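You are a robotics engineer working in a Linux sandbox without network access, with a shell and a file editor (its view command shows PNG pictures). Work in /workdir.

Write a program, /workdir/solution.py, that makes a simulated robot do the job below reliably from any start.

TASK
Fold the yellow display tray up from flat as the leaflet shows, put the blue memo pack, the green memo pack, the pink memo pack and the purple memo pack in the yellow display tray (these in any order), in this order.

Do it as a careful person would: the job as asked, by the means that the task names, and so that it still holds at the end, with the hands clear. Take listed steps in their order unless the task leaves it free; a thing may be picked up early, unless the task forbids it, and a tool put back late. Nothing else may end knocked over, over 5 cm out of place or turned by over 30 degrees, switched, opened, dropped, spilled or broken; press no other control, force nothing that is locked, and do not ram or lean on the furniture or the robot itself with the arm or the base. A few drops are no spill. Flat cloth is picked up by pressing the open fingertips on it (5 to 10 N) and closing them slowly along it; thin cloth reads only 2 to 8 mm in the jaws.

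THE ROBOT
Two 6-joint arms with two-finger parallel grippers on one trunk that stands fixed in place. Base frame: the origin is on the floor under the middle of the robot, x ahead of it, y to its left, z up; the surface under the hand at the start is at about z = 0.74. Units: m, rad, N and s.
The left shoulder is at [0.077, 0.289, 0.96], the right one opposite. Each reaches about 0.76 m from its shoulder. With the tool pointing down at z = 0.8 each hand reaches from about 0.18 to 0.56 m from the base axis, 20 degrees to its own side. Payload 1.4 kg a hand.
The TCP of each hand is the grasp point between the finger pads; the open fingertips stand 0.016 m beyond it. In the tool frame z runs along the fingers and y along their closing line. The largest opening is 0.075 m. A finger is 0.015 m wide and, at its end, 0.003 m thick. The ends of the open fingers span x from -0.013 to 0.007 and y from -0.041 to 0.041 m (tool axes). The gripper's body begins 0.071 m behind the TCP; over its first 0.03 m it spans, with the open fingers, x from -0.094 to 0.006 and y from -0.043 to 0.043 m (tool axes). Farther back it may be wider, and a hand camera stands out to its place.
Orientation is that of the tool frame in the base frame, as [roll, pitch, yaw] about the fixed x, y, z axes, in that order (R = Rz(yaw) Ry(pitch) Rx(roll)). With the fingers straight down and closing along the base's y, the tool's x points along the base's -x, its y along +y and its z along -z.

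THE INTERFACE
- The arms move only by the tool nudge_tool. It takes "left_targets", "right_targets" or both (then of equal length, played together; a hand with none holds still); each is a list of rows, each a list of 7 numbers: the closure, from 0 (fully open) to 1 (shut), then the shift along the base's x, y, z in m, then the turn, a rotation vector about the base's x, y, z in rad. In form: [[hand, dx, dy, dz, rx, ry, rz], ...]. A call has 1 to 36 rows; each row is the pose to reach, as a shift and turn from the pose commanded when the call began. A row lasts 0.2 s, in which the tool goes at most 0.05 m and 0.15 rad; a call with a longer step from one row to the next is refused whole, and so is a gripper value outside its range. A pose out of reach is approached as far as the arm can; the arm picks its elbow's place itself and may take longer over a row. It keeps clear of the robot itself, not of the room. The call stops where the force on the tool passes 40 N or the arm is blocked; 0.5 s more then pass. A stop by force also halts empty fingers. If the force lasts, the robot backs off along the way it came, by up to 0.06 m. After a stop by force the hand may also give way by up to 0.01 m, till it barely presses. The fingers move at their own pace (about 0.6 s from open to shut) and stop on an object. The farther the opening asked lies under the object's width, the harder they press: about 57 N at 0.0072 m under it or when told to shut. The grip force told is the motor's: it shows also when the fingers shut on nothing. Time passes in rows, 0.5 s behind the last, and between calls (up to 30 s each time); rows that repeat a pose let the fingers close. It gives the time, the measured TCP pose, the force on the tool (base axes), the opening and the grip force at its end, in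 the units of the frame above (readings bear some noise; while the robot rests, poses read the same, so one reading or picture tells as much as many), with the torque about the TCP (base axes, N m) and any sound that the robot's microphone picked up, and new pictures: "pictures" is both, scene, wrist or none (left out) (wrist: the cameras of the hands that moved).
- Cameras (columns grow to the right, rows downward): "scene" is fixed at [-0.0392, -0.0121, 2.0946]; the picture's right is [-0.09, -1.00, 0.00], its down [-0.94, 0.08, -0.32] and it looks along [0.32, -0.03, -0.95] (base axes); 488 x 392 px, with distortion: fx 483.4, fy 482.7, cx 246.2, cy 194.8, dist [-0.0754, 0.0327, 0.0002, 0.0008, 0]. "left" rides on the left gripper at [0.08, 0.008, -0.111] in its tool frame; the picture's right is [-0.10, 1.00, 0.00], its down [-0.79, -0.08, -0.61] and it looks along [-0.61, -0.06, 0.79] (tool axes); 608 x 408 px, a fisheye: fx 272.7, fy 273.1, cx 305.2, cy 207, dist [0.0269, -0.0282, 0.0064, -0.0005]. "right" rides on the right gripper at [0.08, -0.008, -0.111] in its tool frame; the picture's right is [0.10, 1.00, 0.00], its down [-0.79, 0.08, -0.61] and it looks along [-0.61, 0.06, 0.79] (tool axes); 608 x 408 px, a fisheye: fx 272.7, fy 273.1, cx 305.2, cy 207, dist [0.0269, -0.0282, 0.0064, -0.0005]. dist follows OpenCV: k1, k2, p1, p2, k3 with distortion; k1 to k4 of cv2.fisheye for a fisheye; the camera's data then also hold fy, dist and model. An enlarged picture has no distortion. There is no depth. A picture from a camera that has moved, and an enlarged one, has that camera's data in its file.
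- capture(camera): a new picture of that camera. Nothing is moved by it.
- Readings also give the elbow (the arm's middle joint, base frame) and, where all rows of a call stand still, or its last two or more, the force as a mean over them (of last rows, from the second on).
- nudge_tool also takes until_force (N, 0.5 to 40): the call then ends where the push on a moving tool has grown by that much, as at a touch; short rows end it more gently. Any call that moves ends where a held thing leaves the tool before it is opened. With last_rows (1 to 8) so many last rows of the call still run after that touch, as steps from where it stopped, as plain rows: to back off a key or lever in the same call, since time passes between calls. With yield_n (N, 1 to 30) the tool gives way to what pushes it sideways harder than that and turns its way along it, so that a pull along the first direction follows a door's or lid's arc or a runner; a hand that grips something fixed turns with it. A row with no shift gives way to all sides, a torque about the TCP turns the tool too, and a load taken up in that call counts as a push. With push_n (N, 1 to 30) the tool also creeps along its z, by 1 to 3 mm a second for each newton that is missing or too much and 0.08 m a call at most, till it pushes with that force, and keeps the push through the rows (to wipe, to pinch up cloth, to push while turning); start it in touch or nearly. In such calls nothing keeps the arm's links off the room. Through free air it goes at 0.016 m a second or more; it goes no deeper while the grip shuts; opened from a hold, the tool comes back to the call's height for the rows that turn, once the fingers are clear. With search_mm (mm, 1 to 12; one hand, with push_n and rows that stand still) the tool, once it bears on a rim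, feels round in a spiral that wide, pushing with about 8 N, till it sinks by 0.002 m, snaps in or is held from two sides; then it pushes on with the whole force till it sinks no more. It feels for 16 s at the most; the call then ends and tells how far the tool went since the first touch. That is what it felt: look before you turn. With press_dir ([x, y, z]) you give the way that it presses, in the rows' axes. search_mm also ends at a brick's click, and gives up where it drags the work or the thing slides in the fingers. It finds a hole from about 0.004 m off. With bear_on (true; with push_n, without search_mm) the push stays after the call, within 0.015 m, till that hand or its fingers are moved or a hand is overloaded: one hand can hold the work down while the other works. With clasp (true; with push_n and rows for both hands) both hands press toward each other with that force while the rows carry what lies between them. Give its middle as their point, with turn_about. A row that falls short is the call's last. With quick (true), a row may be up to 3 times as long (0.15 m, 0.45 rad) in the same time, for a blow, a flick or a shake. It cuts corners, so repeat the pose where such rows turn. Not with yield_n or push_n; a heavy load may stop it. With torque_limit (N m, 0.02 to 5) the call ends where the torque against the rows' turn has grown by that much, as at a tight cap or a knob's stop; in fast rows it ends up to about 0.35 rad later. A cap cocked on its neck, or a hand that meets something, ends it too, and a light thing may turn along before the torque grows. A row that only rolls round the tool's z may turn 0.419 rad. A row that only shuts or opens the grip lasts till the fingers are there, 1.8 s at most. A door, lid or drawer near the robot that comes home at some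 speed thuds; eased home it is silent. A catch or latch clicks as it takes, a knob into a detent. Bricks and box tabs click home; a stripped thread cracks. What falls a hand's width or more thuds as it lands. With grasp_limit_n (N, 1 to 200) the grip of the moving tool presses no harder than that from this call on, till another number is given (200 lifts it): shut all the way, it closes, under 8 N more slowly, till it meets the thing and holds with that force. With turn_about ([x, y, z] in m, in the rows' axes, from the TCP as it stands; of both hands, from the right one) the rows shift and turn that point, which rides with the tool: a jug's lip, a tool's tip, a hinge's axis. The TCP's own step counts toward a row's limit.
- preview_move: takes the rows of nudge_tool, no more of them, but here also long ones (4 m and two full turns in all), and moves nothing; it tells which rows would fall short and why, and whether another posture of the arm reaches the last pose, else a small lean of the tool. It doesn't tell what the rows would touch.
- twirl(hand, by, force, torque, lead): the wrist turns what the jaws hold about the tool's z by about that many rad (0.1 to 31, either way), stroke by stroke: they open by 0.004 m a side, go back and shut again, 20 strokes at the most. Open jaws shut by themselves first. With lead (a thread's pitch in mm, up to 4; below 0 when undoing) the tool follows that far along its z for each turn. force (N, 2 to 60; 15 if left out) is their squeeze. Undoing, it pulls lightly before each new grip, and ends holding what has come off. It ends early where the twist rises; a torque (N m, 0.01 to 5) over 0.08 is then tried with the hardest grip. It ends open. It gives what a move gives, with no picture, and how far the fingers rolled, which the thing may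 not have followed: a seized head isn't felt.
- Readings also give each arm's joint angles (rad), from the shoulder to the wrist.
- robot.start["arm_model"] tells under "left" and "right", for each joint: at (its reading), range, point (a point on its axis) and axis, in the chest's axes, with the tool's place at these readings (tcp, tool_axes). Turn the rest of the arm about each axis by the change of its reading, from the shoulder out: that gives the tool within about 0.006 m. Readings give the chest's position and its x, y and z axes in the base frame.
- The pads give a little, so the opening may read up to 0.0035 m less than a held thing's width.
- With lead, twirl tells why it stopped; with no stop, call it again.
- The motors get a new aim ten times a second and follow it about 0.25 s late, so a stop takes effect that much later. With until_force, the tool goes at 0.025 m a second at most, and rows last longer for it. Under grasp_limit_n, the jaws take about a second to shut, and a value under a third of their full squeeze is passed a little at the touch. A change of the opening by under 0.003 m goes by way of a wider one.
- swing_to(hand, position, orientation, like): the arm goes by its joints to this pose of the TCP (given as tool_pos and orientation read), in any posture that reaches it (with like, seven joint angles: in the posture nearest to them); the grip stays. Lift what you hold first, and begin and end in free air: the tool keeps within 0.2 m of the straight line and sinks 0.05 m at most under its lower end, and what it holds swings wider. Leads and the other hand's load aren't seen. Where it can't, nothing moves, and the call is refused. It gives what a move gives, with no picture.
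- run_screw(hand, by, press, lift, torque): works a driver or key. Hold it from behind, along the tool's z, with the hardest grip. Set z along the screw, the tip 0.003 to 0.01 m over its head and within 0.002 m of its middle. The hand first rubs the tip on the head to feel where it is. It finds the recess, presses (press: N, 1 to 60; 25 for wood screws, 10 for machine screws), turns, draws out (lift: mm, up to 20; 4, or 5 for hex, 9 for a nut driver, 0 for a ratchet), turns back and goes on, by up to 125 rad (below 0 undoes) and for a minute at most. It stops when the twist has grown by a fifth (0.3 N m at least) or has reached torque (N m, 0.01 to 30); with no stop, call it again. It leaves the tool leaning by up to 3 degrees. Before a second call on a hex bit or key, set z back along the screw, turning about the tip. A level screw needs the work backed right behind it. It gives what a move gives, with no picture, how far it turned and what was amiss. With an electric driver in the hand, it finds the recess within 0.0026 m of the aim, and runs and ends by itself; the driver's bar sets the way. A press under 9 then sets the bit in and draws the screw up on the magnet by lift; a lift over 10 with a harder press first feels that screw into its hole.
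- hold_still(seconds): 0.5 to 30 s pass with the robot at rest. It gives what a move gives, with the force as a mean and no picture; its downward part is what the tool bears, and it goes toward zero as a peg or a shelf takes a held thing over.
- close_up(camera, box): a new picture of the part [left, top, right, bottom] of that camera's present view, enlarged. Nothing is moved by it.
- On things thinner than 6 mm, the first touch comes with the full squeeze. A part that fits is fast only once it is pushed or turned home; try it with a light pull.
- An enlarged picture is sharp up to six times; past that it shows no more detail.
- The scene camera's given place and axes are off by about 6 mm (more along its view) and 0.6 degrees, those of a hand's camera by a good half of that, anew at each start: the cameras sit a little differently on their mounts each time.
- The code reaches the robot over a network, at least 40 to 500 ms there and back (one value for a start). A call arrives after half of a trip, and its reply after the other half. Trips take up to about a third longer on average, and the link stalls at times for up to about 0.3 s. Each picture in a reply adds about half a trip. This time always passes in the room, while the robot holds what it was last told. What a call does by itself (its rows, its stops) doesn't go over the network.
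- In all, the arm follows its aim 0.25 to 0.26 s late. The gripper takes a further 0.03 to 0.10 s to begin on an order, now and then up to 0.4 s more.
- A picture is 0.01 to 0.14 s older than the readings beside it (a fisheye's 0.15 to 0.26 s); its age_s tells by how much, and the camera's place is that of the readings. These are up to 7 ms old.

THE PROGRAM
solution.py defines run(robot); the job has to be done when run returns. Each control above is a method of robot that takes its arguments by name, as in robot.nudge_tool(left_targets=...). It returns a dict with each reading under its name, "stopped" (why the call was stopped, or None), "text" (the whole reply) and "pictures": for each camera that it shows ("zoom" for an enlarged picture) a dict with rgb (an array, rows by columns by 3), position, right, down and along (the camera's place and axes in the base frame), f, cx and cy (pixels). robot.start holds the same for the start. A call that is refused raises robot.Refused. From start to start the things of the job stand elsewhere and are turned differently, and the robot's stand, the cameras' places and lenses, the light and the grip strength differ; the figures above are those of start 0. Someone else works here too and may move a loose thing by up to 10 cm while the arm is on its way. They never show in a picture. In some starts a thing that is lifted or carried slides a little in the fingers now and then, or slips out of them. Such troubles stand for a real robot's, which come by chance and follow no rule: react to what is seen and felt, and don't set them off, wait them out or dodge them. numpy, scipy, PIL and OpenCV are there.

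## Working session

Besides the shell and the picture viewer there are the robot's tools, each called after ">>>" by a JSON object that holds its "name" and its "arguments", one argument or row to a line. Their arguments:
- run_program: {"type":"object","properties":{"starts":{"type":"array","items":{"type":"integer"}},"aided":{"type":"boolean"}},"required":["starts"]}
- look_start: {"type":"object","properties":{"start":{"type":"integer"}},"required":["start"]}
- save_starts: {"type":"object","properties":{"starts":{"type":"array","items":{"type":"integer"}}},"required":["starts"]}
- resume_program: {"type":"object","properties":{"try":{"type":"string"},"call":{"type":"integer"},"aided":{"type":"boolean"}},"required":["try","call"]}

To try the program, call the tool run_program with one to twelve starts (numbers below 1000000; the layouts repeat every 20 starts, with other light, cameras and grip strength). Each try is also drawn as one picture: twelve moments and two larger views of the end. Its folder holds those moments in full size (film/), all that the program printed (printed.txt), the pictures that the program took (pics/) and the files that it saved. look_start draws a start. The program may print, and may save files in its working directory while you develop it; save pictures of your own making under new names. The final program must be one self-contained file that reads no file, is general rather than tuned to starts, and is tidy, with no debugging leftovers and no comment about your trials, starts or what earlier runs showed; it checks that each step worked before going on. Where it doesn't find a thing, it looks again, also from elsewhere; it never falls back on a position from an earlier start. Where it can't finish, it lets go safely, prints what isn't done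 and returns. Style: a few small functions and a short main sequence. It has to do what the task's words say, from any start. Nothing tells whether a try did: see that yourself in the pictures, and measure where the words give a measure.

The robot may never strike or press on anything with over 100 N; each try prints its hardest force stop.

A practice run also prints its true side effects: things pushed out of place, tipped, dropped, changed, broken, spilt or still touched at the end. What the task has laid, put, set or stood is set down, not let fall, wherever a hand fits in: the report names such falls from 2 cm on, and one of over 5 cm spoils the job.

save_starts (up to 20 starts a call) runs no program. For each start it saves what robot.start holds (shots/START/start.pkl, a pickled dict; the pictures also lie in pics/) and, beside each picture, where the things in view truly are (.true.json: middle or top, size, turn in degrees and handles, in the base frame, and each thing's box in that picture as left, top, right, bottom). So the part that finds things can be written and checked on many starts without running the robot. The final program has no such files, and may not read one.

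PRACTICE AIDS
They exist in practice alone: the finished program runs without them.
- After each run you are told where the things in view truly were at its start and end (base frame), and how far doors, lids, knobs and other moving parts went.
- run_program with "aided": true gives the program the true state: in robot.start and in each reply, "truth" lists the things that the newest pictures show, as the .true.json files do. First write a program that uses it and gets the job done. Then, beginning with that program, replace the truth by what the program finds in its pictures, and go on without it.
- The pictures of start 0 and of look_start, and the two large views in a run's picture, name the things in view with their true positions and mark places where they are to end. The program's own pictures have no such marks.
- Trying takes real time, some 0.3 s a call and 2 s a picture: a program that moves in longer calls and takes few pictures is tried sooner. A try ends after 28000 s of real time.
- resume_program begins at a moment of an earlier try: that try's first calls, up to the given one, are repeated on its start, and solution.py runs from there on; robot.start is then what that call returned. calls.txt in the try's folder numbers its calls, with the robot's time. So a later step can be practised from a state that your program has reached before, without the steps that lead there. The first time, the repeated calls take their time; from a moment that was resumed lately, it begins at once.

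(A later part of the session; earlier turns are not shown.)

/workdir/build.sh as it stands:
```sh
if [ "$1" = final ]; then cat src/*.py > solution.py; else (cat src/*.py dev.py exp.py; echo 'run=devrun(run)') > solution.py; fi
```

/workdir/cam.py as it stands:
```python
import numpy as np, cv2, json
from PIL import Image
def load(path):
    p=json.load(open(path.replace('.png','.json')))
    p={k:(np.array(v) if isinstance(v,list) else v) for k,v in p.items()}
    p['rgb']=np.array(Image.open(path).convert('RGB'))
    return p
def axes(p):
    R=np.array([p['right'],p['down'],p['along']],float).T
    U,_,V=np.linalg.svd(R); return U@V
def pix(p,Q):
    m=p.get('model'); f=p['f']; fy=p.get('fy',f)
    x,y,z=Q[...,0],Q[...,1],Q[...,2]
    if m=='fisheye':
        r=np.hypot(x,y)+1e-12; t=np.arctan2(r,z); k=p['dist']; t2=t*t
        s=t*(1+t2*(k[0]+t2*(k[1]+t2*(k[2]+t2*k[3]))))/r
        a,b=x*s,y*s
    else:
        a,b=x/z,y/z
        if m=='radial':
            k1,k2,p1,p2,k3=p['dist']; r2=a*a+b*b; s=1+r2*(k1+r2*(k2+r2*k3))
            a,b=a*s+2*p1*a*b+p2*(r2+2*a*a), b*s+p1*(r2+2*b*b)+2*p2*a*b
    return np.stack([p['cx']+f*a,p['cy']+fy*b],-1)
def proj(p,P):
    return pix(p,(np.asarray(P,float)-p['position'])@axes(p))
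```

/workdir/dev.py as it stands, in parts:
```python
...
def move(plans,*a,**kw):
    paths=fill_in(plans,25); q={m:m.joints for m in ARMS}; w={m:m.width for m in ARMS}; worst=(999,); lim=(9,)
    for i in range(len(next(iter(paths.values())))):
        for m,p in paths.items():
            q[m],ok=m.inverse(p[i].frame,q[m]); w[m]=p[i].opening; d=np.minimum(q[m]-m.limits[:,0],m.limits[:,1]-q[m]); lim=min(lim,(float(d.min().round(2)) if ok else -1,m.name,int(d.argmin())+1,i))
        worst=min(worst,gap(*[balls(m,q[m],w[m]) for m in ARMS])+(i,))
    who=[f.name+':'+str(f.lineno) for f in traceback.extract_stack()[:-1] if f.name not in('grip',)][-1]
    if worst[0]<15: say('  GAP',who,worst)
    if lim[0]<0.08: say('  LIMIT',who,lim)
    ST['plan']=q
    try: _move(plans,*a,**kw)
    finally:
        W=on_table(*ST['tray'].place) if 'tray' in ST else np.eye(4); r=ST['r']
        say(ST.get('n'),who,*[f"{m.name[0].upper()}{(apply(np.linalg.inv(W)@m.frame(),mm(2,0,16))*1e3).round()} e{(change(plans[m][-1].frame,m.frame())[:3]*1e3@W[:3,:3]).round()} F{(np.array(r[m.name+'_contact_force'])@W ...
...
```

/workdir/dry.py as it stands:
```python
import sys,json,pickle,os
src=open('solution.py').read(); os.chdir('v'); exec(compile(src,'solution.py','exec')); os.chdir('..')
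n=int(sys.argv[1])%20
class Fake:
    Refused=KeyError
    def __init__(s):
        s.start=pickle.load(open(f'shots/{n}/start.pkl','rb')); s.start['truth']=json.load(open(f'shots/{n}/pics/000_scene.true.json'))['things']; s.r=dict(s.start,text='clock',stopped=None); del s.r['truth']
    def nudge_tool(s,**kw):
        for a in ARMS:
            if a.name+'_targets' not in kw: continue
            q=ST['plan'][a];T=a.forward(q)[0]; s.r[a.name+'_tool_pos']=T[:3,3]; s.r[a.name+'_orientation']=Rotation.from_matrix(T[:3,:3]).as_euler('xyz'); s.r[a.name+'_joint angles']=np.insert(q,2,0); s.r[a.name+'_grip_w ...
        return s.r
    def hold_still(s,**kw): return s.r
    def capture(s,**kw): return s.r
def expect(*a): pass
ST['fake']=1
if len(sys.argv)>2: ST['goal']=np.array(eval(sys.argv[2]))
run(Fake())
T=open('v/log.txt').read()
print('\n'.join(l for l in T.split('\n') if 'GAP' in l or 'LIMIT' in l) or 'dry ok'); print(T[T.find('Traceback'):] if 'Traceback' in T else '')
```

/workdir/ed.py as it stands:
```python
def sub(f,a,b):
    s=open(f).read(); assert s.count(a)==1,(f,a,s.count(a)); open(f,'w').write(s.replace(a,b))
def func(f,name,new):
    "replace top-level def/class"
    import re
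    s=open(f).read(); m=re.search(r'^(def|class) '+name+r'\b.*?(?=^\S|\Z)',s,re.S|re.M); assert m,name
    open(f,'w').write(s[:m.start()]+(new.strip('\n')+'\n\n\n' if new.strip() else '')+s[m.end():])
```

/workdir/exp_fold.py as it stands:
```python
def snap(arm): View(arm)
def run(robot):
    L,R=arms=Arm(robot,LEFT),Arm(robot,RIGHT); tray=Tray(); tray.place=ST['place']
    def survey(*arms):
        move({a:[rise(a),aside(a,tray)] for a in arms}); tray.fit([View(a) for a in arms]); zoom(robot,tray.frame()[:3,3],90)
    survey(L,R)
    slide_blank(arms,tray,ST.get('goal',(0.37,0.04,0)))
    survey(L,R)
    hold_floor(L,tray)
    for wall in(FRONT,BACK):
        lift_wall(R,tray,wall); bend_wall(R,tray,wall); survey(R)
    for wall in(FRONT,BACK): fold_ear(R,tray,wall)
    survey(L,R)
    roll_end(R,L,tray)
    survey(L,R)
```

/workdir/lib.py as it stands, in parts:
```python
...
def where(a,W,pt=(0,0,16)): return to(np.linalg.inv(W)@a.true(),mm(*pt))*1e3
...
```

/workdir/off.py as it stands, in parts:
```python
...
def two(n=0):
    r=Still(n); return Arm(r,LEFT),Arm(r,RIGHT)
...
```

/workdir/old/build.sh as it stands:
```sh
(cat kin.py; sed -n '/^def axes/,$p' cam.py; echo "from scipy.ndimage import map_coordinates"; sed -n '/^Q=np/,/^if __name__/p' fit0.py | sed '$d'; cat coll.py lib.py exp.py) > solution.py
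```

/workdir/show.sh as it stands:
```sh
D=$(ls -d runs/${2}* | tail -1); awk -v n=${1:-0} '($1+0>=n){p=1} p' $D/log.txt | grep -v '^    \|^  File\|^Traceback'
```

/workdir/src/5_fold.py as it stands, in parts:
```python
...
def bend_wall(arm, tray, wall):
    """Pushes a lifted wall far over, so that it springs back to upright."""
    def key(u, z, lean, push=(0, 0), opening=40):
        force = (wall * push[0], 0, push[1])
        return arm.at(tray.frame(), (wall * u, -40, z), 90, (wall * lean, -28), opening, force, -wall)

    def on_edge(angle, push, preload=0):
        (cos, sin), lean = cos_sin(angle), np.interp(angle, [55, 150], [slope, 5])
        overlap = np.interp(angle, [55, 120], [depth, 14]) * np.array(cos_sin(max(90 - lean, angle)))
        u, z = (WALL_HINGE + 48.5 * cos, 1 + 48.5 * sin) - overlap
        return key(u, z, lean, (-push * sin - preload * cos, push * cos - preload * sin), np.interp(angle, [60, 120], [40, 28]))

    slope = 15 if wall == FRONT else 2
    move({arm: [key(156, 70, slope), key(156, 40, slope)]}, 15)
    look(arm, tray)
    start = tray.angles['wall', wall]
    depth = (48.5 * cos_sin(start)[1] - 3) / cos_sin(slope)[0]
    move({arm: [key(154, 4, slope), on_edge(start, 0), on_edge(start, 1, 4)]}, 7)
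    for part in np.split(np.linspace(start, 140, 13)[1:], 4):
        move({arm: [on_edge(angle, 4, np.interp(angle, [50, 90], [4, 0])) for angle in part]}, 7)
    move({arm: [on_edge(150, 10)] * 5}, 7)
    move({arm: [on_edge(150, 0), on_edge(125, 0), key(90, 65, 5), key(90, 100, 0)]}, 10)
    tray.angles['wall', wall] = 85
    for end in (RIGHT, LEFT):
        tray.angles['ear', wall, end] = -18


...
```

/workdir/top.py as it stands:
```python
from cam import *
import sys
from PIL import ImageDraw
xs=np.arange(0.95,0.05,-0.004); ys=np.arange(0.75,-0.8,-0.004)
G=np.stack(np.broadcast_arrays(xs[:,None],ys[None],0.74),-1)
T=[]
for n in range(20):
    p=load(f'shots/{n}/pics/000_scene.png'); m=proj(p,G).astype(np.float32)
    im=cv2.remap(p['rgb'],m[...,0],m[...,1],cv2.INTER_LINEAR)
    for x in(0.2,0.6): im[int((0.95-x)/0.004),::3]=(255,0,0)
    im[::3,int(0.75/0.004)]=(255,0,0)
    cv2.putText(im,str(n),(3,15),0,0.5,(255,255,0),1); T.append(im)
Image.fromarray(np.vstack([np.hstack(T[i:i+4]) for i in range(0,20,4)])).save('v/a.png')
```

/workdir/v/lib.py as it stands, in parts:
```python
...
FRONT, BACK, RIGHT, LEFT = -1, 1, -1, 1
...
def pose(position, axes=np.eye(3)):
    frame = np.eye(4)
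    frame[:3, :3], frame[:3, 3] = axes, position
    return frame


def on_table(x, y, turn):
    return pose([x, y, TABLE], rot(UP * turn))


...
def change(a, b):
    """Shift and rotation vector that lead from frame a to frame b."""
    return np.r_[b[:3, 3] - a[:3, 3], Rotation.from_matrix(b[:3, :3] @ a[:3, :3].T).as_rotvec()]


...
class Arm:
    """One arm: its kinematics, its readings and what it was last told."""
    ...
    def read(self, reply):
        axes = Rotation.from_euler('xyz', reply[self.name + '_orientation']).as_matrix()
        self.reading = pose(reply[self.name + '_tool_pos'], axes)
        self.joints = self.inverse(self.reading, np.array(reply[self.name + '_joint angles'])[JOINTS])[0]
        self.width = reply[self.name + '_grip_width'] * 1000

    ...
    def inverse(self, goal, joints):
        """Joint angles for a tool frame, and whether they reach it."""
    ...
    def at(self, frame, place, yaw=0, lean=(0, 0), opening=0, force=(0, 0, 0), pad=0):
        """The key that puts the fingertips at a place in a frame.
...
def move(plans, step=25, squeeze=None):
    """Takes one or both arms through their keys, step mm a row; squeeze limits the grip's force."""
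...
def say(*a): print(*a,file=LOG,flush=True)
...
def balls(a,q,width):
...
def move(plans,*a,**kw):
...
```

View /workdir/v/a.png

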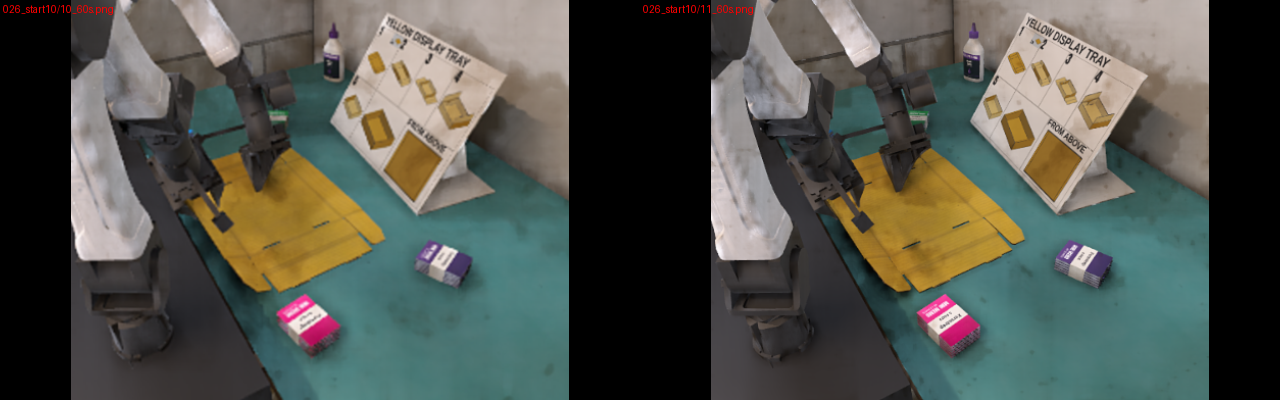

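```bash
cd /workdir && cp exp.py exp_fold.py && cat > exp.py <<'E'
def run(robot):
    L,R=arms=Arm(robot,LEFT),Arm(robot,RIGHT); rng=np.random.default_rng(0); out=[]
    move({L:[L.at(on_table(0.35,0.4,0),(0,0,200))],R:[R.at(on_table(0.35,-0.15,0),(0,0,200))]})
    for i in range(400):
        k=R.at(on_table(rng.uniform(.15,.26),rng.uniform(-.6,.0),0),(0,0,rng.uniform(0,1)**2*200),rng.uniform(-90,90),rng.uniform(-25,15,2),rng.choice([0,75]))
        q,m=R.inverse(k.frame,R.joints)
        if not m: continue
        mid=pose([0.12,0,0.0])@k.frame
        try: r=robot.robot.preview_move(right_targets=[np.r_[1-k.opening/75,change(R.commanded,f)].tolist() for f in(mid,k.frame)])
        except robot.Refused as e: say(e); continue
        out.append((q,k.opening,r['text']))
    pickle.dump(out,open('prev.pkl','wb'))
E
sh build.sh
```

```text
(no output)
```

>>> {"name": "run_program", "arguments": {
  "starts": [10],
  "aided": true
}}

```text
start 10: the program ran to its end; ended at 129 s after 370 calls; force stops 0; side effects: none; picture: runs/027_start10/film.png
truly, at the start (base frame, m): yellow display tray middle [0.407, -0.028, 0.741], turned -75.0 degrees; blue memo pack middle [0.265, 0.334, 0.754], turned 126.0 degrees; yellow display tray inside top [0.411, -0.027, 0.743], turned -75.0 degrees; green memo pack middle [0.515, 0.284, 0.754], turned 143.0 degrees; pink memo pack middle [0.274, -0.313, 0.754], turned -170.0 degrees; purple memo pack middle [0.532, -0.32, 0.754], turned -156.0 degrees; yellow display tray front wall middle [0.288, -0.06, 0.741], turned to 0.0 degrees (shut 90.0, open 0.0); yellow display tray right front ear middle [0.331, -0.214, 0.741], turned to 0.0 degrees (shut 90.0, open 0.0); yellow display tray left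 front ear middle [0.249, 0.095, 0.741], turned to 0.0 degrees (shut 90.0, open 0.0); yellow display tray right outer wall middle [0.444, -0.166, 0.741], turned to 0.0 degrees (shut 90.0, open 0.0); yellow display tray right wall top middle [0.451, -0.192, 0.741], turned to 0.0 degrees (shut 90.0, open 0.0); yellow display tray left outer wall middle [0.371, 0.109, 0.741], turned to 0.0 degrees (shut 90.0, open 0.0); yellow display tray left wall top middle [0.364, 0.136, 0.741], turned to 0.0 degrees (shut 90.0, open 0.0); yellow display tray right inner wall middle [0.458, -0.218, 0.741], turned to 0.0 degrees (shut 90.0, open 0.0); yellow display tray left inner wall middle [0.357, 0.162, 0.741], turned to 0.0 degrees (shut 90.0, open 0.0); yellow display tray back wall middle [0.526, 0.004, 0.741], turned to 0.0 degrees (shut 90.0, open 0.0)
truly, at the end (base frame, m): yellow display tray middle [0.407, -0.028, 0.741], turned -75.0 degrees; blue memo pack middle [0.265, 0.334, 0.754], turned 126.0 degrees; yellow display tray inside top [0.411, -0.027, 0.743], turned -75.0 degrees; green memo pack middle [0.515, 0.284, 0.754], turned 143.0 degrees; pink memo pack middle [0.274, -0.313, 0.754], turned -170.0 degrees; purple memo pack middle [0.532, -0.32, 0.754], turned -156.0 degrees; yellow display tray right front ear middle [0.331, -0.214, 0.741], turned to 0.0 degrees (shut 90.0, open 0.0); yellow display tray right outer wall middle [0.444, -0.166, 0.741], turned to 0.0 degrees (shut 90.0, open 0.0); yellow display tray right wall top middle [0.451, -0.192, 0.741], turned to 0.0 degrees (shut 90.0, open 0.0); yellow display tray front wall middle [0.288, -0.06, 0.741], turned to 0.0 degrees (shut 90.0, open 0.0); yellow display tray right inner wall middle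 [0.458, -0.218, 0.741], turned to 0.0 degrees (shut 90.0, open 0.0); yellow display tray right back ear middle [0.566, -0.151, 0.741], turned to 0.0 degrees (shut 90.0, open 0.0); yellow display tray back wall middle [0.526, 0.004, 0.741], turned to 0.0 degrees (shut 90.0, open 0.0); yellow display tray left inner wall middle [0.357, 0.162, 0.741], turned to 0.0 degrees (shut 90.0, open 0.0); yellow display tray left outer wall middle [0.371, 0.109, 0.741], turned to 0.0 degrees (shut 90.0, open 0.0); yellow display tray left wall top middle [0.364, 0.136, 0.741], turned to 0.0 degrees (shut 90.0, open 0.0)
truly, parts that move: yellow display tray front wall turns from 90 (shut) to 0 (open) degrees: 0 at the start, 0 to 0 on the way, 0 at the end; yellow display tray right front ear turns from 90 (shut) to 0 (open) degrees: 0 at the start, 0 to 0 on the way, 0 at the end; yellow display tray left front ear turns from 90 (shut) to 0 (open) degrees: 0 at the start, 0 to 0 on the way, 0 at the end; yellow display tray right outer wall turns from 90 (shut) to 0 (open) degrees: 0 at the start, 0 to 0 on the way, 0 at the end; yellow display tray right wall top turns from 90 (shut) to 0 (open) degrees: 0 at the start, 0 to 0 on the way, 0 at the end; yellow display tray left outer wall turns from 90 (shut) to 0 (open) degrees: 0 at the start, 0 to 0 on the way, 0 at the end; yellow display tray left wall top turns from 90 (shut) to 0 (open) degrees: 0 at the start, 0 to 0 on the way, 0 at the end; yellow display tray right inner wall turns from 90 (shut) to 0 (open) degrees: 0 at the start, 0 to 0 on the way, 0 at the end
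```

```bash
cd /workdir && cat > t2.py <<'E'
exec(open('off.py').read())
L,R=two(10); D=pickle.load(open(sorted(glob.glob('runs/*/prev.pkl'))[-1],'rb'))
import collections,re
print(collections.Counter(re.sub(r'[-\d.]+','',t)[:110] for _,_,t in D).most_common(6))
D=[d for d in D if 'row 1' not in d[2]]
hit=np.array(["body" in t for _,_,t in D]); B=[balls(R,q,75) for q,w,_ in D]; C=np.array([b[0][:-6] for b in B]); r=B[0][1][:-6]
res=[]
for x in np.arange(.1,.2,.005):
  for zt in np.arange(.86,.96,.01):
    for zb in np.arange(.7,.9,.02):
      for y in np.arange(.3,.6,.02):
        d=np.maximum(np.abs(C-[x-1,0,(zt+zb)/2])-[1,y,(zt-zb)/2],0); g=(np.linalg.norm(d,axis=2)-r).min(1); res.append((int(((g<0)!=hit).sum()),*np.round([x,zt,zb,y],3).tolist()))
print(len(D),hit.sum(),sorted(res)[:8])
E
python3 t2.py
```

```text
[('every row is in reach', 274), ("right hand would fall short: row  (row : the arm would meet the robot's body; short by  m and  rad; no clear p", 87), ('right hand would fall short: row ,  (row : joint  at its end ( is at the shoulder); short by  m and  rad; anot', 3), ('right hand would fall short: row  (row : joint  at its end ( is at the shoulder); short by  m and  rad; anothe', 2), ("right hand would fall short: row ,  (row : the arm would meet the robot's body; short by  m and  rad; no clear", 2), ("right hand would fall short: row  (row : the arm would meet the robot's body; short by  m and  rad; another po", 1)]
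362 88 [(26, 0.14, 0.86, 0.7, 0.44), (26, 0.14, 0.86, 0.72, 0.44), (26, 0.14, 0.86, 0.74, 0.44), (26, 0.14, 0.86, 0.76, 0.44), (26, 0.145, 0.86, 0.78, 0.44), (26, 0.145, 0.86, 0.8, 0.44), (26, 0.145, 0.86, 0.82, 0.44), (27, 0.125, 0.87, 0.7, 0.44)]
```

```bash
cd /workdir && python3 - <<'E'
s=open('t2.py').read()
s=s.replace("np.arange(.1,.2,.005)","np.arange(.11,.2,.005)").replace("np.arange(.86,.96,.01)","np.arange(.84,.93,.005)").replace("np.arange(.7,.9,.02)","np.arange(.78,zt,.01)").replace("np.arange(.3,.6,.02)","(.42,.44,.46,.48)").replace("b[0][:-6]","b[0][:-12]").replace("[1][:-6]","[1][:-12]").replace("print(collections","#").replace("q,75","q,w")
exec(s)
E
```

```text
362 88 [(24, 0.155, 0.86, 0.78, 0.42), (24, 0.16, 0.86, 0.85, 0.42), (24, 0.16, 0.86, 0.85, 0.44), (25, 0.155, 0.86, 0.78, 0.44), (25, 0.155, 0.86, 0.79, 0.42), (25, 0.155, 0.86, 0.8, 0.42), (25, 0.155, 0.86, 0.81, 0.42), (25, 0.16, 0.86, 0.83, 0.42)]
```

```bash
cd /workdir && python3 - <<'E'
exec(open('t2.py').read().split('import coll')[0])
print(R.points*1e3)
D=[d for d in D if 'row 1' not in d[2]]
hit=np.array(["body" in t for _,_,t in D]); B=[balls(R,q,w) for q,w,_ in D]; C=np.array([b[0][:-12] for b in B]); r=B[0][1][:-12]
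x,zt,zb,y=.155,.86,.8,.43
d=np.maximum(np.abs(C-[x-1,0,(zt+zb)/2])-[1,y,(zt-zb)/2],0); G=(np.linalg.norm(d,axis=2)-r); g=G.min(1)
for i in np.where((g<0)!=hit)[0]: print(hit[i],round(g[i]*1e3),G[i].argmin(),(C[i,G[i].argmin()]*1e3).round(),D[i][1],D[i][2][75:110])
E
```

```text
[[  60.2 -300.   919.1]
 [  77.2 -289.5  960. ]
 [ 140.5 -250.4 1213.3]
 [ 354.3 -118.6 1190.5]
 [ 388.5  -97.5 1116.9]
 [ 354.8 -117.5 1081.2]]
True 55 0 [ 214. -265.  880.] 0 ody; short by 0.036 m and 0.0 rad; 
True 13 0 [ 170. -218.  873.] 0 ody; short by 0.085 m and 0.0 rad; 
False -9 4 [ 163. -349.  863.] 75 
False -18 4 [ 147. -150.  857.] 75 
True 0 4 [ 168. -160.  873.] 0 ody; short by 0.009 m and 0.0 rad; 
False -8 4 [ 165. -356.  826.] 75 
False -3 7 [170. -57. 836.] 75 
False -7 4 [ 159. -366.  871.] 75 
True 4 4 [ 177. -307.  834.] 75 ody; short by 0.005 m and 0.0 rad; 
False -15 2 [ 157. -378.  861.] 75 
True 79 1 [ 231. -401.  900.] 75 ody; short by 0.015 m and 0.0 rad; 
False -17 2 [ 136. -411.  855.] 75 
False -14 2 [ 154. -258.  863.] 75 
False -4 5 [ 164. -440.  862.] 75 
True 4 10 [ 176. -378.  850.] 0 ody; short by 0.004 m and 0.0 rad; 
False -4 27 [ 162. -125.  882.] 0 
True 7 11 [ 160. -451.  870.] 75 ody; short by 0.004 m and 0.0 rad; 
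False -4 0 [ 135. -101.  863.] 75 
True 29 1 [ 148. -376.  896.] 0 ody; short by 0.069 m and 0.0 rad; 
False -1 12 [171. -15. 829.] 0 
False -8 3 [164. -98. 832.] 75 
True 20 2 [ 190. -252.  871.] 0 ody; short by 0.07 m and 0.0 rad; n
False -18 7 [ 152. -125.  846.] 75 
False -3 27 [ 134. -180.  884.] 75 
False -15 2 [ 157. -373.  859.] 75 
True 27 7 [ 182. -295.  895.] 0 ody; short by 0.058 m and 0.0 rad; 
```

```bash
cd /workdir && cp exp_fold.py exp.py && python3 - <<'E'
from ed import *
sub('dev.py',"worst=(999,); lim=(9,)","worst=body=(999,); lim=(9,)")
sub('dev.py',"        worst=min(worst,","""            C,r=(b[:-12] for b in balls(m,q[m],w[m])); g=np.linalg.norm(np.maximum(np.abs(C-[-.845,0,.84])-[1,.43,.025],0),axis=1)-r; body=min(body,(round(g.min()*1e3),m.name,int(g.argmin()),i))
        worst=min(worst,""")
sub('dev.py',"    if lim[0]<","    if body[0]<15: say('  GAP BODY',who,body)\n    if lim[0]<")
sub('src/5_fold.py',"push=(0, 0), opening=40):\n        force = (wall","push=(0, 0), opening=70):\n        force = (wall")
sub('src/5_fold.py',"np.interp(angle, [60, 120], [40, 28])","np.interp(angle, [60, 120], [70, 28])")
sub('src/5_fold.py',"slope = 15 if","slope = 6 if")
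E
sh build.sh && python3 dry.py 10
```

```text
  GAP BODY bend_wall:503 (5, 'right', 5, 8)
  GAP BODY bend_wall:507 (5, 'right', 6, 0)
```

>>> {"name": "run_program", "arguments": {
  "starts": [10],
  "aided": true
}}

```text
start 10: the program ran to its end; ended at 63 s after 33 calls; force stops 0; side effects: display is still touched; picture: runs/028_start10/film.png
truly, at the start (base frame, m): yellow display tray middle [0.407, -0.028, 0.741], turned -75.0 degrees; blue memo pack middle [0.265, 0.334, 0.754], turned 126.0 degrees; yellow display tray inside top [0.411, -0.027, 0.743], turned -75.0 degrees; green memo pack middle [0.515, 0.284, 0.754], turned 143.0 degrees; pink memo pack middle [0.274, -0.313, 0.754], turned -170.0 degrees; purple memo pack middle [0.532, -0.32, 0.754], turned -156.0 degrees; yellow display tray front wall middle [0.288, -0.06, 0.741], turned to 0.0 degrees (shut 90.0, open 0.0); yellow display tray right front ear middle [0.331, -0.214, 0.741], turned to 0.0 degrees (shut 90.0, open 0.0); yellow display tray left front ear middle [0.249, 0.095, 0.741], turned to 0.0 degrees (shut 90.0, open 0.0); yellow display tray right outer wall middle [0.444, -0.166, 0.741], turned to 0.0 degrees (shut 90.0, open 0.0); yellow display tray right wall top middle [0.451, -0.192, 0.741], turned to 0.0 degrees (shut 90.0, open 0.0); yellow display tray left outer wall middle [0.371, 0.109, 0.741], turned to 0.0 degrees (shut 90.0, open 0.0); yellow display tray left wall top middle [0.364, 0.136, 0.741], turned to 0.0 degrees (shut 90.0, open 0.0); yellow display tray right inner wall middle [0.458, -0.218, 0.741], turned to 0.0 degrees (shut 90.0, open 0.0); yellow display tray left inner wall middle [0.357, 0.162, 0.741], turned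 to 0.0 degrees (shut 90.0, open 0.0); yellow display tray back wall middle [0.526, 0.004, 0.741], turned to 0.0 degrees (shut 90.0, open 0.0)
truly, at the end (base frame, m): yellow display tray middle [0.358, -0.003, 0.741], turned -90.0 degrees; blue memo pack middle [0.265, 0.334, 0.754], turned 126.0 degrees; yellow display tray inside top [0.362, -0.003, 0.743], turned -90.0 degrees; green memo pack middle [0.515, 0.284, 0.754], turned 143.0 degrees; pink memo pack middle [0.274, -0.313, 0.754], turned -170.0 degrees; purple memo pack middle [0.532, -0.32, 0.754], turned -156.0 degrees; yellow display tray front wall middle [0.236, -0.003, 0.75], turned to 21.1 degrees (shut 90.0, open 0.0); yellow display tray left outer wall middle [0.358, 0.139, 0.742], turned to 0.2 degrees (shut 90.0, open 0.0); yellow display tray left wall top middle [0.358, 0.167, 0.742], turned to -0.0 degrees (shut 90.0, open 0.0); yellow display tray right front ear middle [0.238, -0.163, 0.75], turned to 0.9 degrees (shut 90.0, open 0.0); yellow display tray back wall middle [0.481, -0.003, 0.742], turned to 0.1 degrees (shut 90.0, open 0.0); yellow display tray left inner wall middle [0.358, 0.194, 0.742], turned to -0.0 degrees (shut 90.0, open 0.0); yellow display tray right outer wall middle [0.358, -0.146, 0.742], turned to 0.0 degrees (shut 90.0, open 0.0); yellow display tray left front ear middle [0.238, 0.157, 0.75], turned to 0.1 degrees (shut 90.0, open 0.0); yellow display tray left back ear middle [0.48, 0.157, 0.742], turned to 0.1 degrees (shut 90.0, open 0.0); yellow display tray right wall top middle [0.358, -0.173, 0.742], turned to -0.1 degrees (shut 90.0, open 0.0)
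truly, parts that move: yellow display tray front wall turns from 90 (shut) to 0 (open) degrees: 0 at the start, 0 to 49.9 on the way, 21.1 at the end; yellow display tray right front ear turns from 90 (shut) to 0 (open) degrees: 0 at the start, 0 to 1 on the way, 0.9 at the end; yellow display tray left front ear turns from 90 (shut) to 0 (open) degrees: 0 at the start, 0 to 0.2 on the way, 0.1 at the end; yellow display tray right outer wall turns from 90 (shut) to 0 (open) degrees: 0 at the start, 0 to 0.2 on the way, 0 at the end; yellow display tray right wall top turns from 90 (shut) to 0 (open) degrees: 0 at the start, -0.1 to 0 on the way, -0.1 at the end; yellow display tray left outer wall turns from 90 (shut) to 0 (open) degrees: 0 at the start, 0 to 0.3 on the way, 0.2 at the end; yellow display tray left wall top turns from 90 (shut) to 0 (open) degrees: 0 at the start, 0 to 0 on the way, -0 at the end; yellow display tray right inner wall turns from 90 (shut) to 0 (open) degrees: 0 at the start, 0 to 0.1 on the way, 0.1 at the end
EXC
```

```bash
cd /workdir && sh show.sh 30
```

```text
30 lift_wall:486 R[-107. -186.   56.] e[ 0. -1.  0.] F[ 3.  1. -1.] w49.8 (l[356.  48.] [ 0.  3. 24.]) T[358.  -3.   0.] z0 t0 fw=21
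  GAP BODY bend_wall:503 (13, 'right', 5, 8)
31 bend_wall:503 R[-120.  -41.   45.] e[1. 0. 2.] F[ 2. -2.  3.] w69.8 (l[356.  48.] [ 1.  2. 22.]) T[358.  -3.   0.] z0 t0 fw=21
   fit [32] r 155 149 d [-1.7 -2.5 -1.6] [356.  -2.   0.] fw=21 off [-0.2 -0.2 -0.   1.3  1.8  1.5]
  GAP BODY bend_wall:507 (12, 'right', 6, 0)
  !! 33 nudge_tool ["right hand out of reach, approached as far as the arm can: row 4 (row 4: the arm would meet the robot's body; short by 0.004 m and 0.0 rad)"]
33 bend_wall:507 R[-119.  -43.   24.] e[-11.  -2.  17.] F[ 1. -1.  2.] w69.8 (l[356.  48.] [ 0.  2. 24.]) T[358.  -3.   0.] z0 t0 fw=21
<run_path>.Trouble: a pose was out of reach
```

```bash
cd /workdir && python3 top.py
```

```text
(no output)
```

View /workdir/v/a.png

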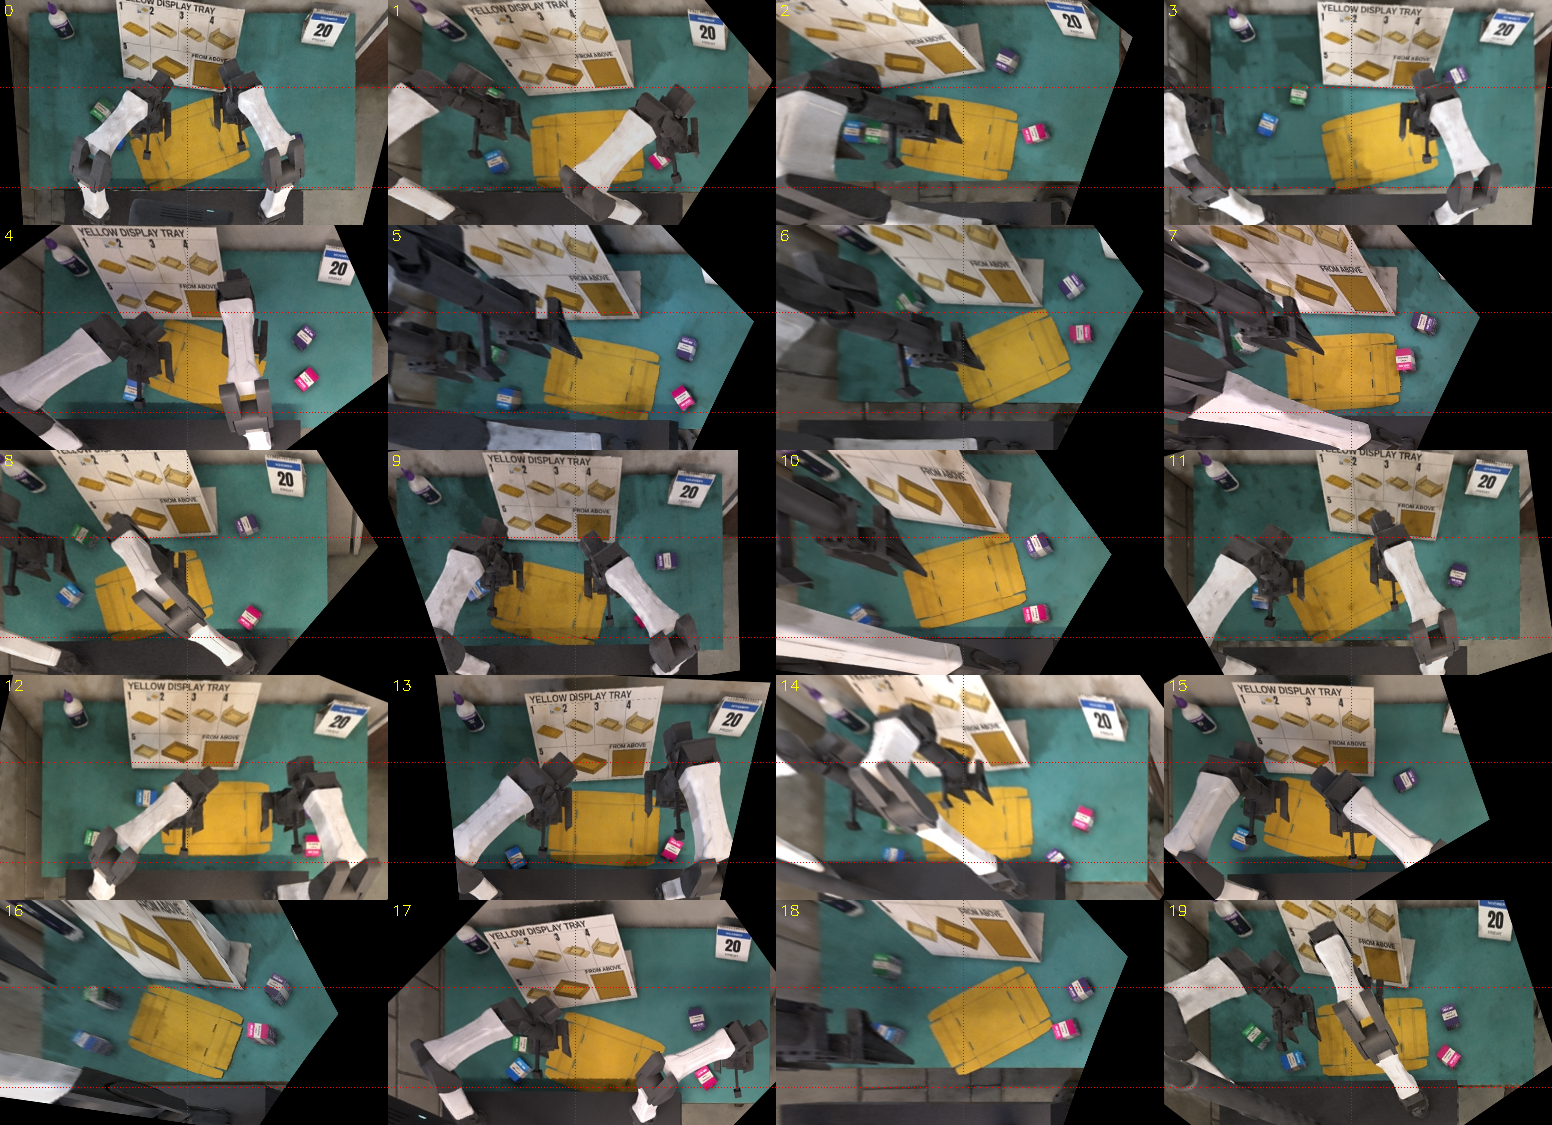

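```bash
cd /workdir && cp exp.py exp_fold.py && cat > exp.py <<'E'
import re
def run(robot):
    L,R=arms=Arm(robot,LEFT),Arm(robot,RIGHT)
    move({L:[L.at(on_table(0.35,0.4,0),(0,0,200))],R:[R.at(on_table(0.33,-0.05,0),(0,0,100),90,(0,-20))]})
    for yaw in(90,70,110):
      for op in(0,40,75):
        o=[]
        for lv in(-40,-28,-10):
          for lu in(-25,-15,-6,0,10):
            xs=np.arange(.30,.165,-.004); ks=[R.at(on_table(x,-.04,0),(0,0,4),yaw,(lu,lv),op,pad=1) for x in xs]
            t=robot.robot.preview_move(right_targets=[np.r_[1-op/75,change(R.commanded,k.frame)].tolist() for k in ks])['text']
            m=re.search(r'row (\d+)',t); o.append(round(xs[int(m[1])-1]*1e3) if m else 0)
          o.append('|')
        say(yaw,op,*o)
E
sh build.sh
```

```text
(no output)
```

>>> {"name": "run_program", "arguments": {
  "starts": [10],
  "aided": true
}}

```text
start 10: the program ran to its end; ended at 51 s after 136 calls; force stops 0; side effects: none; picture: runs/029_start10/film.png
truly, at the start (base frame, m): yellow display tray middle [0.407, -0.028, 0.741], turned -75.0 degrees; blue memo pack middle [0.265, 0.334, 0.754], turned 126.0 degrees; yellow display tray inside top [0.411, -0.027, 0.743], turned -75.0 degrees; green memo pack middle [0.515, 0.284, 0.754], turned 143.0 degrees; pink memo pack middle [0.274, -0.313, 0.754], turned -170.0 degrees; purple memo pack middle [0.532, -0.32, 0.754], turned -156.0 degrees; yellow display tray front wall middle [0.288, -0.06, 0.741], turned to 0.0 degrees (shut 90.0, open 0.0); yellow display tray right front ear middle [0.331, -0.214, 0.741], turned to 0.0 degrees (shut 90.0, open 0.0); yellow display tray left front ear middle [0.249, 0.095, 0.741], turned to 0.0 degrees (shut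 90.0, open 0.0); yellow display tray right outer wall middle [0.444, -0.166, 0.741], turned to 0.0 degrees (shut 90.0, open 0.0); yellow display tray right wall top middle [0.451, -0.192, 0.741], turned to 0.0 degrees (shut 90.0, open 0.0); yellow display tray left outer wall middle [0.371, 0.109, 0.741], turned to 0.0 degrees (shut 90.0, open 0.0); yellow display tray left wall top middle [0.364, 0.136, 0.741], turned to 0.0 degrees (shut 90.0, open 0.0); yellow display tray right inner wall middle [0.458, -0.218, 0.741], turned to 0.0 degrees (shut 90.0, open 0.0); yellow display tray left inner wall middle [0.357, 0.162, 0.741], turned to 0.0 degrees (shut 90.0, open 0.0); yellow display tray back wall middle [0.526, 0.004, 0.741], turned to 0.0 degrees (shut 90.0, open 0.0)
truly, at the end (base frame, m): yellow display tray middle [0.407, -0.028, 0.741], turned -75.0 degrees; blue memo pack middle [0.265, 0.334, 0.754], turned 126.0 degrees; yellow display tray inside top [0.411, -0.027, 0.743], turned -75.0 degrees; green memo pack middle [0.515, 0.284, 0.754], turned 143.0 degrees; pink memo pack middle [0.274, -0.313, 0.754], turned -170.0 degrees; purple memo pack middle [0.532, -0.32, 0.754], turned -156.0 degrees; yellow display tray front wall middle [0.288, -0.06, 0.741], turned to 0.0 degrees (shut 90.0, open 0.0); yellow display tray right front ear middle [0.331, -0.214, 0.741], turned to 0.0 degrees (shut 90.0, open 0.0); yellow display tray right outer wall middle [0.444, -0.166, 0.741], turned to 0.0 degrees (shut 90.0, open 0.0); yellow display tray left front ear middle [0.249, 0.095, 0.741], turned to 0.0 degrees (shut 90.0, open 0.0); yellow display tray left outer wall middle [0.371, 0.109, 0.741], turned to 0.0 degrees (shut 90.0, open 0.0);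 yellow display tray right wall top middle [0.451, -0.192, 0.741], turned to 0.0 degrees (shut 90.0, open 0.0); yellow display tray left wall top middle [0.364, 0.136, 0.741], turned to 0.0 degrees (shut 90.0, open 0.0); yellow display tray right inner wall middle [0.458, -0.218, 0.741], turned to 0.0 degrees (shut 90.0, open 0.0); yellow display tray back wall middle [0.526, 0.004, 0.741], turned to 0.0 degrees (shut 90.0, open 0.0); yellow display tray left inner wall middle [0.357, 0.162, 0.741], turned to 0.0 degrees (shut 90.0, open 0.0)
truly, parts that move: yellow display tray front wall turns from 90 (shut) to 0 (open) degrees: 0 at the start, 0 to 0 on the way, 0 at the end; yellow display tray right front ear turns from 90 (shut) to 0 (open) degrees: 0 at the start, 0 to 0 on the way, 0 at the end; yellow display tray left front ear turns from 90 (shut) to 0 (open) degrees: 0 at the start, 0 to 0 on the way, 0 at the end; yellow display tray right outer wall turns from 90 (shut) to 0 (open) degrees: 0 at the start, 0 to 0 on the way, 0 at the end; yellow display tray right wall top turns from 90 (shut) to 0 (open) degrees: 0 at the start, 0 to 0 on the way, 0 at the end; yellow display tray left outer wall turns from 90 (shut) to 0 (open) degrees: 0 at the start, 0 to 0 on the way, 0 at the end; yellow display tray left wall top turns from 90 (shut) to 0 (open) degrees: 0 at the start, 0 to 0 on the way, 0 at the end; yellow display tray right inner wall turns from 90 (shut) to 0 (open) degrees: 0 at the start, 0 to 0 on the way, 0 at the end
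```

```bash
cd /workdir && sh show.sh; cp exp_fold.py exp.py
```

```text
1 run:678 L[348. 400. 940.] e[-2.  0. -0.] F[-4. -2. -2.] w0.0 R[330. -49. 841.] e[0. 1. 1.] F[0. 0. 2.] w0.0 T[407. -28.  15.] z0 t0 
90 0 248 232 212 200 184 | 248 232 212 200 180 | 244 228 212 204 184 |
90 40 232 212 192 180 0 | 232 212 192 180 0 | 228 208 192 184 0 |
90 75 216 192 172 0 0 | 212 192 176 0 0 | 212 192 176 0 0 |
70 0 228 220 204 196 180 | 240 224 204 196 180 | 248 224 204 196 180 |
70 40 212 200 184 176 0 | 224 204 184 176 0 | 232 208 184 176 0 |
70 75 200 184 168 0 0 | 208 188 168 0 0 | 216 192 168 0 0 |
110 0 272 256 240 232 204 | 268 256 240 232 208 | 268 252 240 232 212 |
110 40 256 240 224 212 184 | 252 240 224 212 188 | 248 236 220 212 196 |
110 75 240 224 204 192 0 | 240 224 204 192 172 | 236 220 204 196 180 |
```

```bash
cd /workdir && python3 - <<'E'
from ed import *
sub('src/5_fold.py',"push=(0, 0), opening=70):\n        force = (wall","push=(0, 0), opening=75):\n        force = (wall")
sub('src/5_fold.py',"[70, 28])","[75, 28])")
sub('src/5_fold.py',"(wall * u, -40, z), 90,","(wall * u, -40, z), 82,")
sub('src/5_fold.py',"slope = 6 if wall == FRONT else 2","slope = 2")
sub('dev.py',"[-.845,0,.84]","[-.83,0,.84]")
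sub('dev.py',"if body[0]<15","if body[0]<8")
E
sh build.sh && python3 dry.py 10
```

```text
  GAP BODY lift_wall:475 (0, 'right', 4, 7)
  GAP BODY lift_wall:477 (0, 'right', 6, 0)
  GAP BODY lift_wall:479 (0, 'right', 6, 0)
  GAP BODY lift_wall:481 (2, 'right', 6, 0)
  GAP BODY bend_wall:503 (-3, 'right', 4, 7)
  GAP BODY bend_wall:507 (-2, 'right', 4, 0)
  GAP BODY fold_ear:528 (2, 'right', 10, 1)
```

>>> {"name": "run_program", "arguments": {
  "starts": [10],
  "aided": true
}}

```text
start 10: the program ran to its end; ended at 43 s after 26 calls; force stops 1, the hardest at 40 N; side effects: none; picture: runs/030_start10/film.png
truly, at the start (base frame, m): yellow display tray middle [0.407, -0.028, 0.741], turned -75.0 degrees; blue memo pack middle [0.265, 0.334, 0.754], turned 126.0 degrees; yellow display tray inside top [0.411, -0.027, 0.743], turned -75.0 degrees; green memo pack middle [0.515, 0.284, 0.754], turned 143.0 degrees; pink memo pack middle [0.274, -0.313, 0.754], turned -170.0 degrees; purple memo pack middle [0.532, -0.32, 0.754], turned -156.0 degrees; yellow display tray front wall middle [0.288, -0.06, 0.741], turned to 0.0 degrees (shut 90.0, open 0.0); yellow display tray right front ear middle [0.331, -0.214, 0.741], turned to 0.0 degrees (shut 90.0, open 0.0); yellow display tray left front ear middle [0.249, 0.095, 0.741], turned to 0.0 degrees (shut 90.0, open 0.0); yellow display tray right outer wall middle [0.444, -0.166, 0.741], turned to 0.0 degrees (shut 90.0, open 0.0); yellow display tray right wall top middle [0.451, -0.192, 0.741], turned to 0.0 degrees (shut 90.0, open 0.0); yellow display tray left outer wall middle [0.371, 0.109, 0.741], turned to 0.0 degrees (shut 90.0, open 0.0); yellow display tray left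 wall top middle [0.364, 0.136, 0.741], turned to 0.0 degrees (shut 90.0, open 0.0); yellow display tray right inner wall middle [0.458, -0.218, 0.741], turned to 0.0 degrees (shut 90.0, open 0.0); yellow display tray left inner wall middle [0.357, 0.162, 0.741], turned to 0.0 degrees (shut 90.0, open 0.0); yellow display tray back wall middle [0.526, 0.004, 0.741], turned to 0.0 degrees (shut 90.0, open 0.0)
truly, at the end (base frame, m): yellow display tray middle [0.361, -0.003, 0.741], turned -88.0 degrees; blue memo pack middle [0.265, 0.334, 0.754], turned 126.0 degrees; yellow display tray inside top [0.365, -0.002, 0.743], turned -88.0 degrees; green memo pack middle [0.515, 0.284, 0.754], turned 143.0 degrees; pink memo pack middle [0.274, -0.313, 0.754], turned -170.0 degrees; purple memo pack middle [0.532, -0.32, 0.754], turned -156.0 degrees; yellow display tray right front ear middle [0.245, -0.167, 0.742], turned to 0.3 degrees (shut 90.0, open 0.0); yellow display tray left outer wall middle [0.356, 0.14, 0.742], turned to 0.2 degrees (shut 90.0, open 0.0); yellow display tray left wall top middle [0.355, 0.167, 0.742], turned to -0.0 degrees (shut 90.0, open 0.0); yellow display tray right wall top middle [0.367, -0.172, 0.742], turned to -0.1 degrees (shut 90.0, open 0.0); yellow display tray right inner wall middle [0.368, -0.199, 0.742], turned to 0.2 degrees (shut 90.0, open 0.0); yellow display tray right outer wall middle [0.366, -0.145, 0.742], turned to 0.0 degrees (shut 90.0, open 0.0); yellow display tray back wall middle [0.484, 0.002, 0.742], turned to 0.1 degrees (shut 90.0, open 0.0); yellow display tray front wall middle [0.238, -0.007, 0.742], turned to 0.1 degrees (shut 90.0, open 0.0); yellow display tray left inner wall middle [0.354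, 0.194, 0.742], turned to -0.0 degrees (shut 90.0, open 0.0); yellow display tray left back ear middle [0.477, 0.162, 0.742], turned to 0.1 degrees (shut 90.0, open 0.0)
truly, parts that move: yellow display tray front wall turns from 90 (shut) to 0 (open) degrees: 0 at the start, 0 to 0.1 on the way, 0.1 at the end; yellow display tray right front ear turns from 90 (shut) to 0 (open) degrees: 0 at the start, 0 to 0.3 on the way, 0.3 at the end; yellow display tray left front ear turns from 90 (shut) to 0 (open) degrees: 0 at the start, 0 to 0 on the way, 0 at the end; yellow display tray right outer wall turns from 90 (shut) to 0 (open) degrees: 0 at the start, 0 to 0.1 on the way, 0 at the end; yellow display tray right wall top turns from 90 (shut) to 0 (open) degrees: 0 at the start, -0.1 to 0 on the way, -0.1 at the end; yellow display tray left outer wall turns from 90 (shut) to 0 (open) degrees: 0 at the start, 0 to 0.2 on the way, 0.2 at the end; yellow display tray left wall top turns from 90 (shut) to 0 (open) degrees: 0 at the start, 0 to 0 on the way, -0 at the end; yellow display tray right inner wall turns from 90 (shut) to 0 (open) degrees: 0 at the start, 0 to 0.2 on the way, 0.2 at the end
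EXC
```

```bash
cd /workdir && sh show.sh 30
```

```text
(no output)
```

```bash
cd /workdir && sh show.sh 19; grep -h "stopped in row" runs/*/log.txt | cut -c1-250
```

```text
19 hold_floor:464 L[-6. 49. -0.] e[-5.  4. -3.] F[ 1.  3. 23.] w0.0 T[361.  -2.   2.] z0 t0 
20 lift_wall:475 R[-125. -184.   36.] e[-0.  1.  1.] F[ 1. -0.  2.] w58.0 (l[355.  50.] [-0.  4. 22.]) T[361.  -2.   2.] z0 t0 
   fit [21] r 194 191 d [ 2.  -6.7  0.7] [358.  -2.   3.]  off [-0.2 -0.4 -0.1  1.1  2.3  1.8]
22 lift_wall:477 R[-125. -184.   13.] e[-0.  0.  1.] F[ 1. -1.  2.] w58.0 (l[356.  50.] [ 0.  2. 23.]) T[361.  -2.   2.] z0 t0 
   fit [23] r 183 181 d [ 0.1 -0.1  0.1] [358.  -2.   3.]  off [-0.2 -0.4 -0.1  1.1  2.3  1.8]
24 lift_wall:479 R[-126. -185.    4.] e[-1. -0.  4.] F[-2. -0. 15.] w57.8 (l[356.  50.] [ 0.  3. 22.]) T[361.  -2.   2.] z0 t0 
  !! 26 nudge_tool ['stopped in row 4 (left hand): the force on the tool passed its limit at 40 N (the readings are from after the stop); the commanded pose is now the measured one']
26 lift_wall:481 R[-124. -185.    2.] e[-2.  0.  2.] F[-1.  1.  4.] w43.7 (l[359.  44.] [ 0. -1. -0.]) T[361.  -3.   2.] z0 t0 
<run_path>.Trouble: stopped in row 4 (left hand): the force on the tool passed its limit at 40 N (the readings are from after the stop); the commanded pose is now the measured one

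  !! 21.6 stopped in row 2 (left hand): the force on the tool passed its limit at 40 N (the readings are from after the stop); the commanded pose is now the measured one ['stops so far: 1, the hardest at 40 N', 'stopped in row 2 (left hand): the forc
  !! 32.5 stopped in row 6 (left hand): the force on the tool passed its limit at 40 N (the readings are from after the stop); the commanded pose is now the measured one ['stops so far: 1, the hardest at 40 N', 'stopped in row 6 (left hand): the forc
  !! 9 nudge_tool ['stopped in row 8 (right hand): the arm was blocked (hand on something outside); the commanded pose is now the measured one']
<run_path>.Trouble: stopped in row 8 (right hand): the arm was blocked (hand on something outside); the commanded pose is now the measured one
  !! 24 nudge_tool ['stopped in row 11 (right hand): the held thing left the tool; the commanded pose is now the measured one']
<run_path>.Trouble: stopped in row 11 (right hand): the held thing left the tool; the commanded pose is now the measured one
  !! 26 nudge_tool ['stopped in row 4 (left hand): the force on the tool passed its limit at 40 N (the readings are from after the stop); the commanded pose is now the measured one']
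<run_path>.Trouble: stopped in row 4 (left hand): the force on the tool passed its limit at 40 N (the readings are from after the stop); the commanded pose is now the measured one
```

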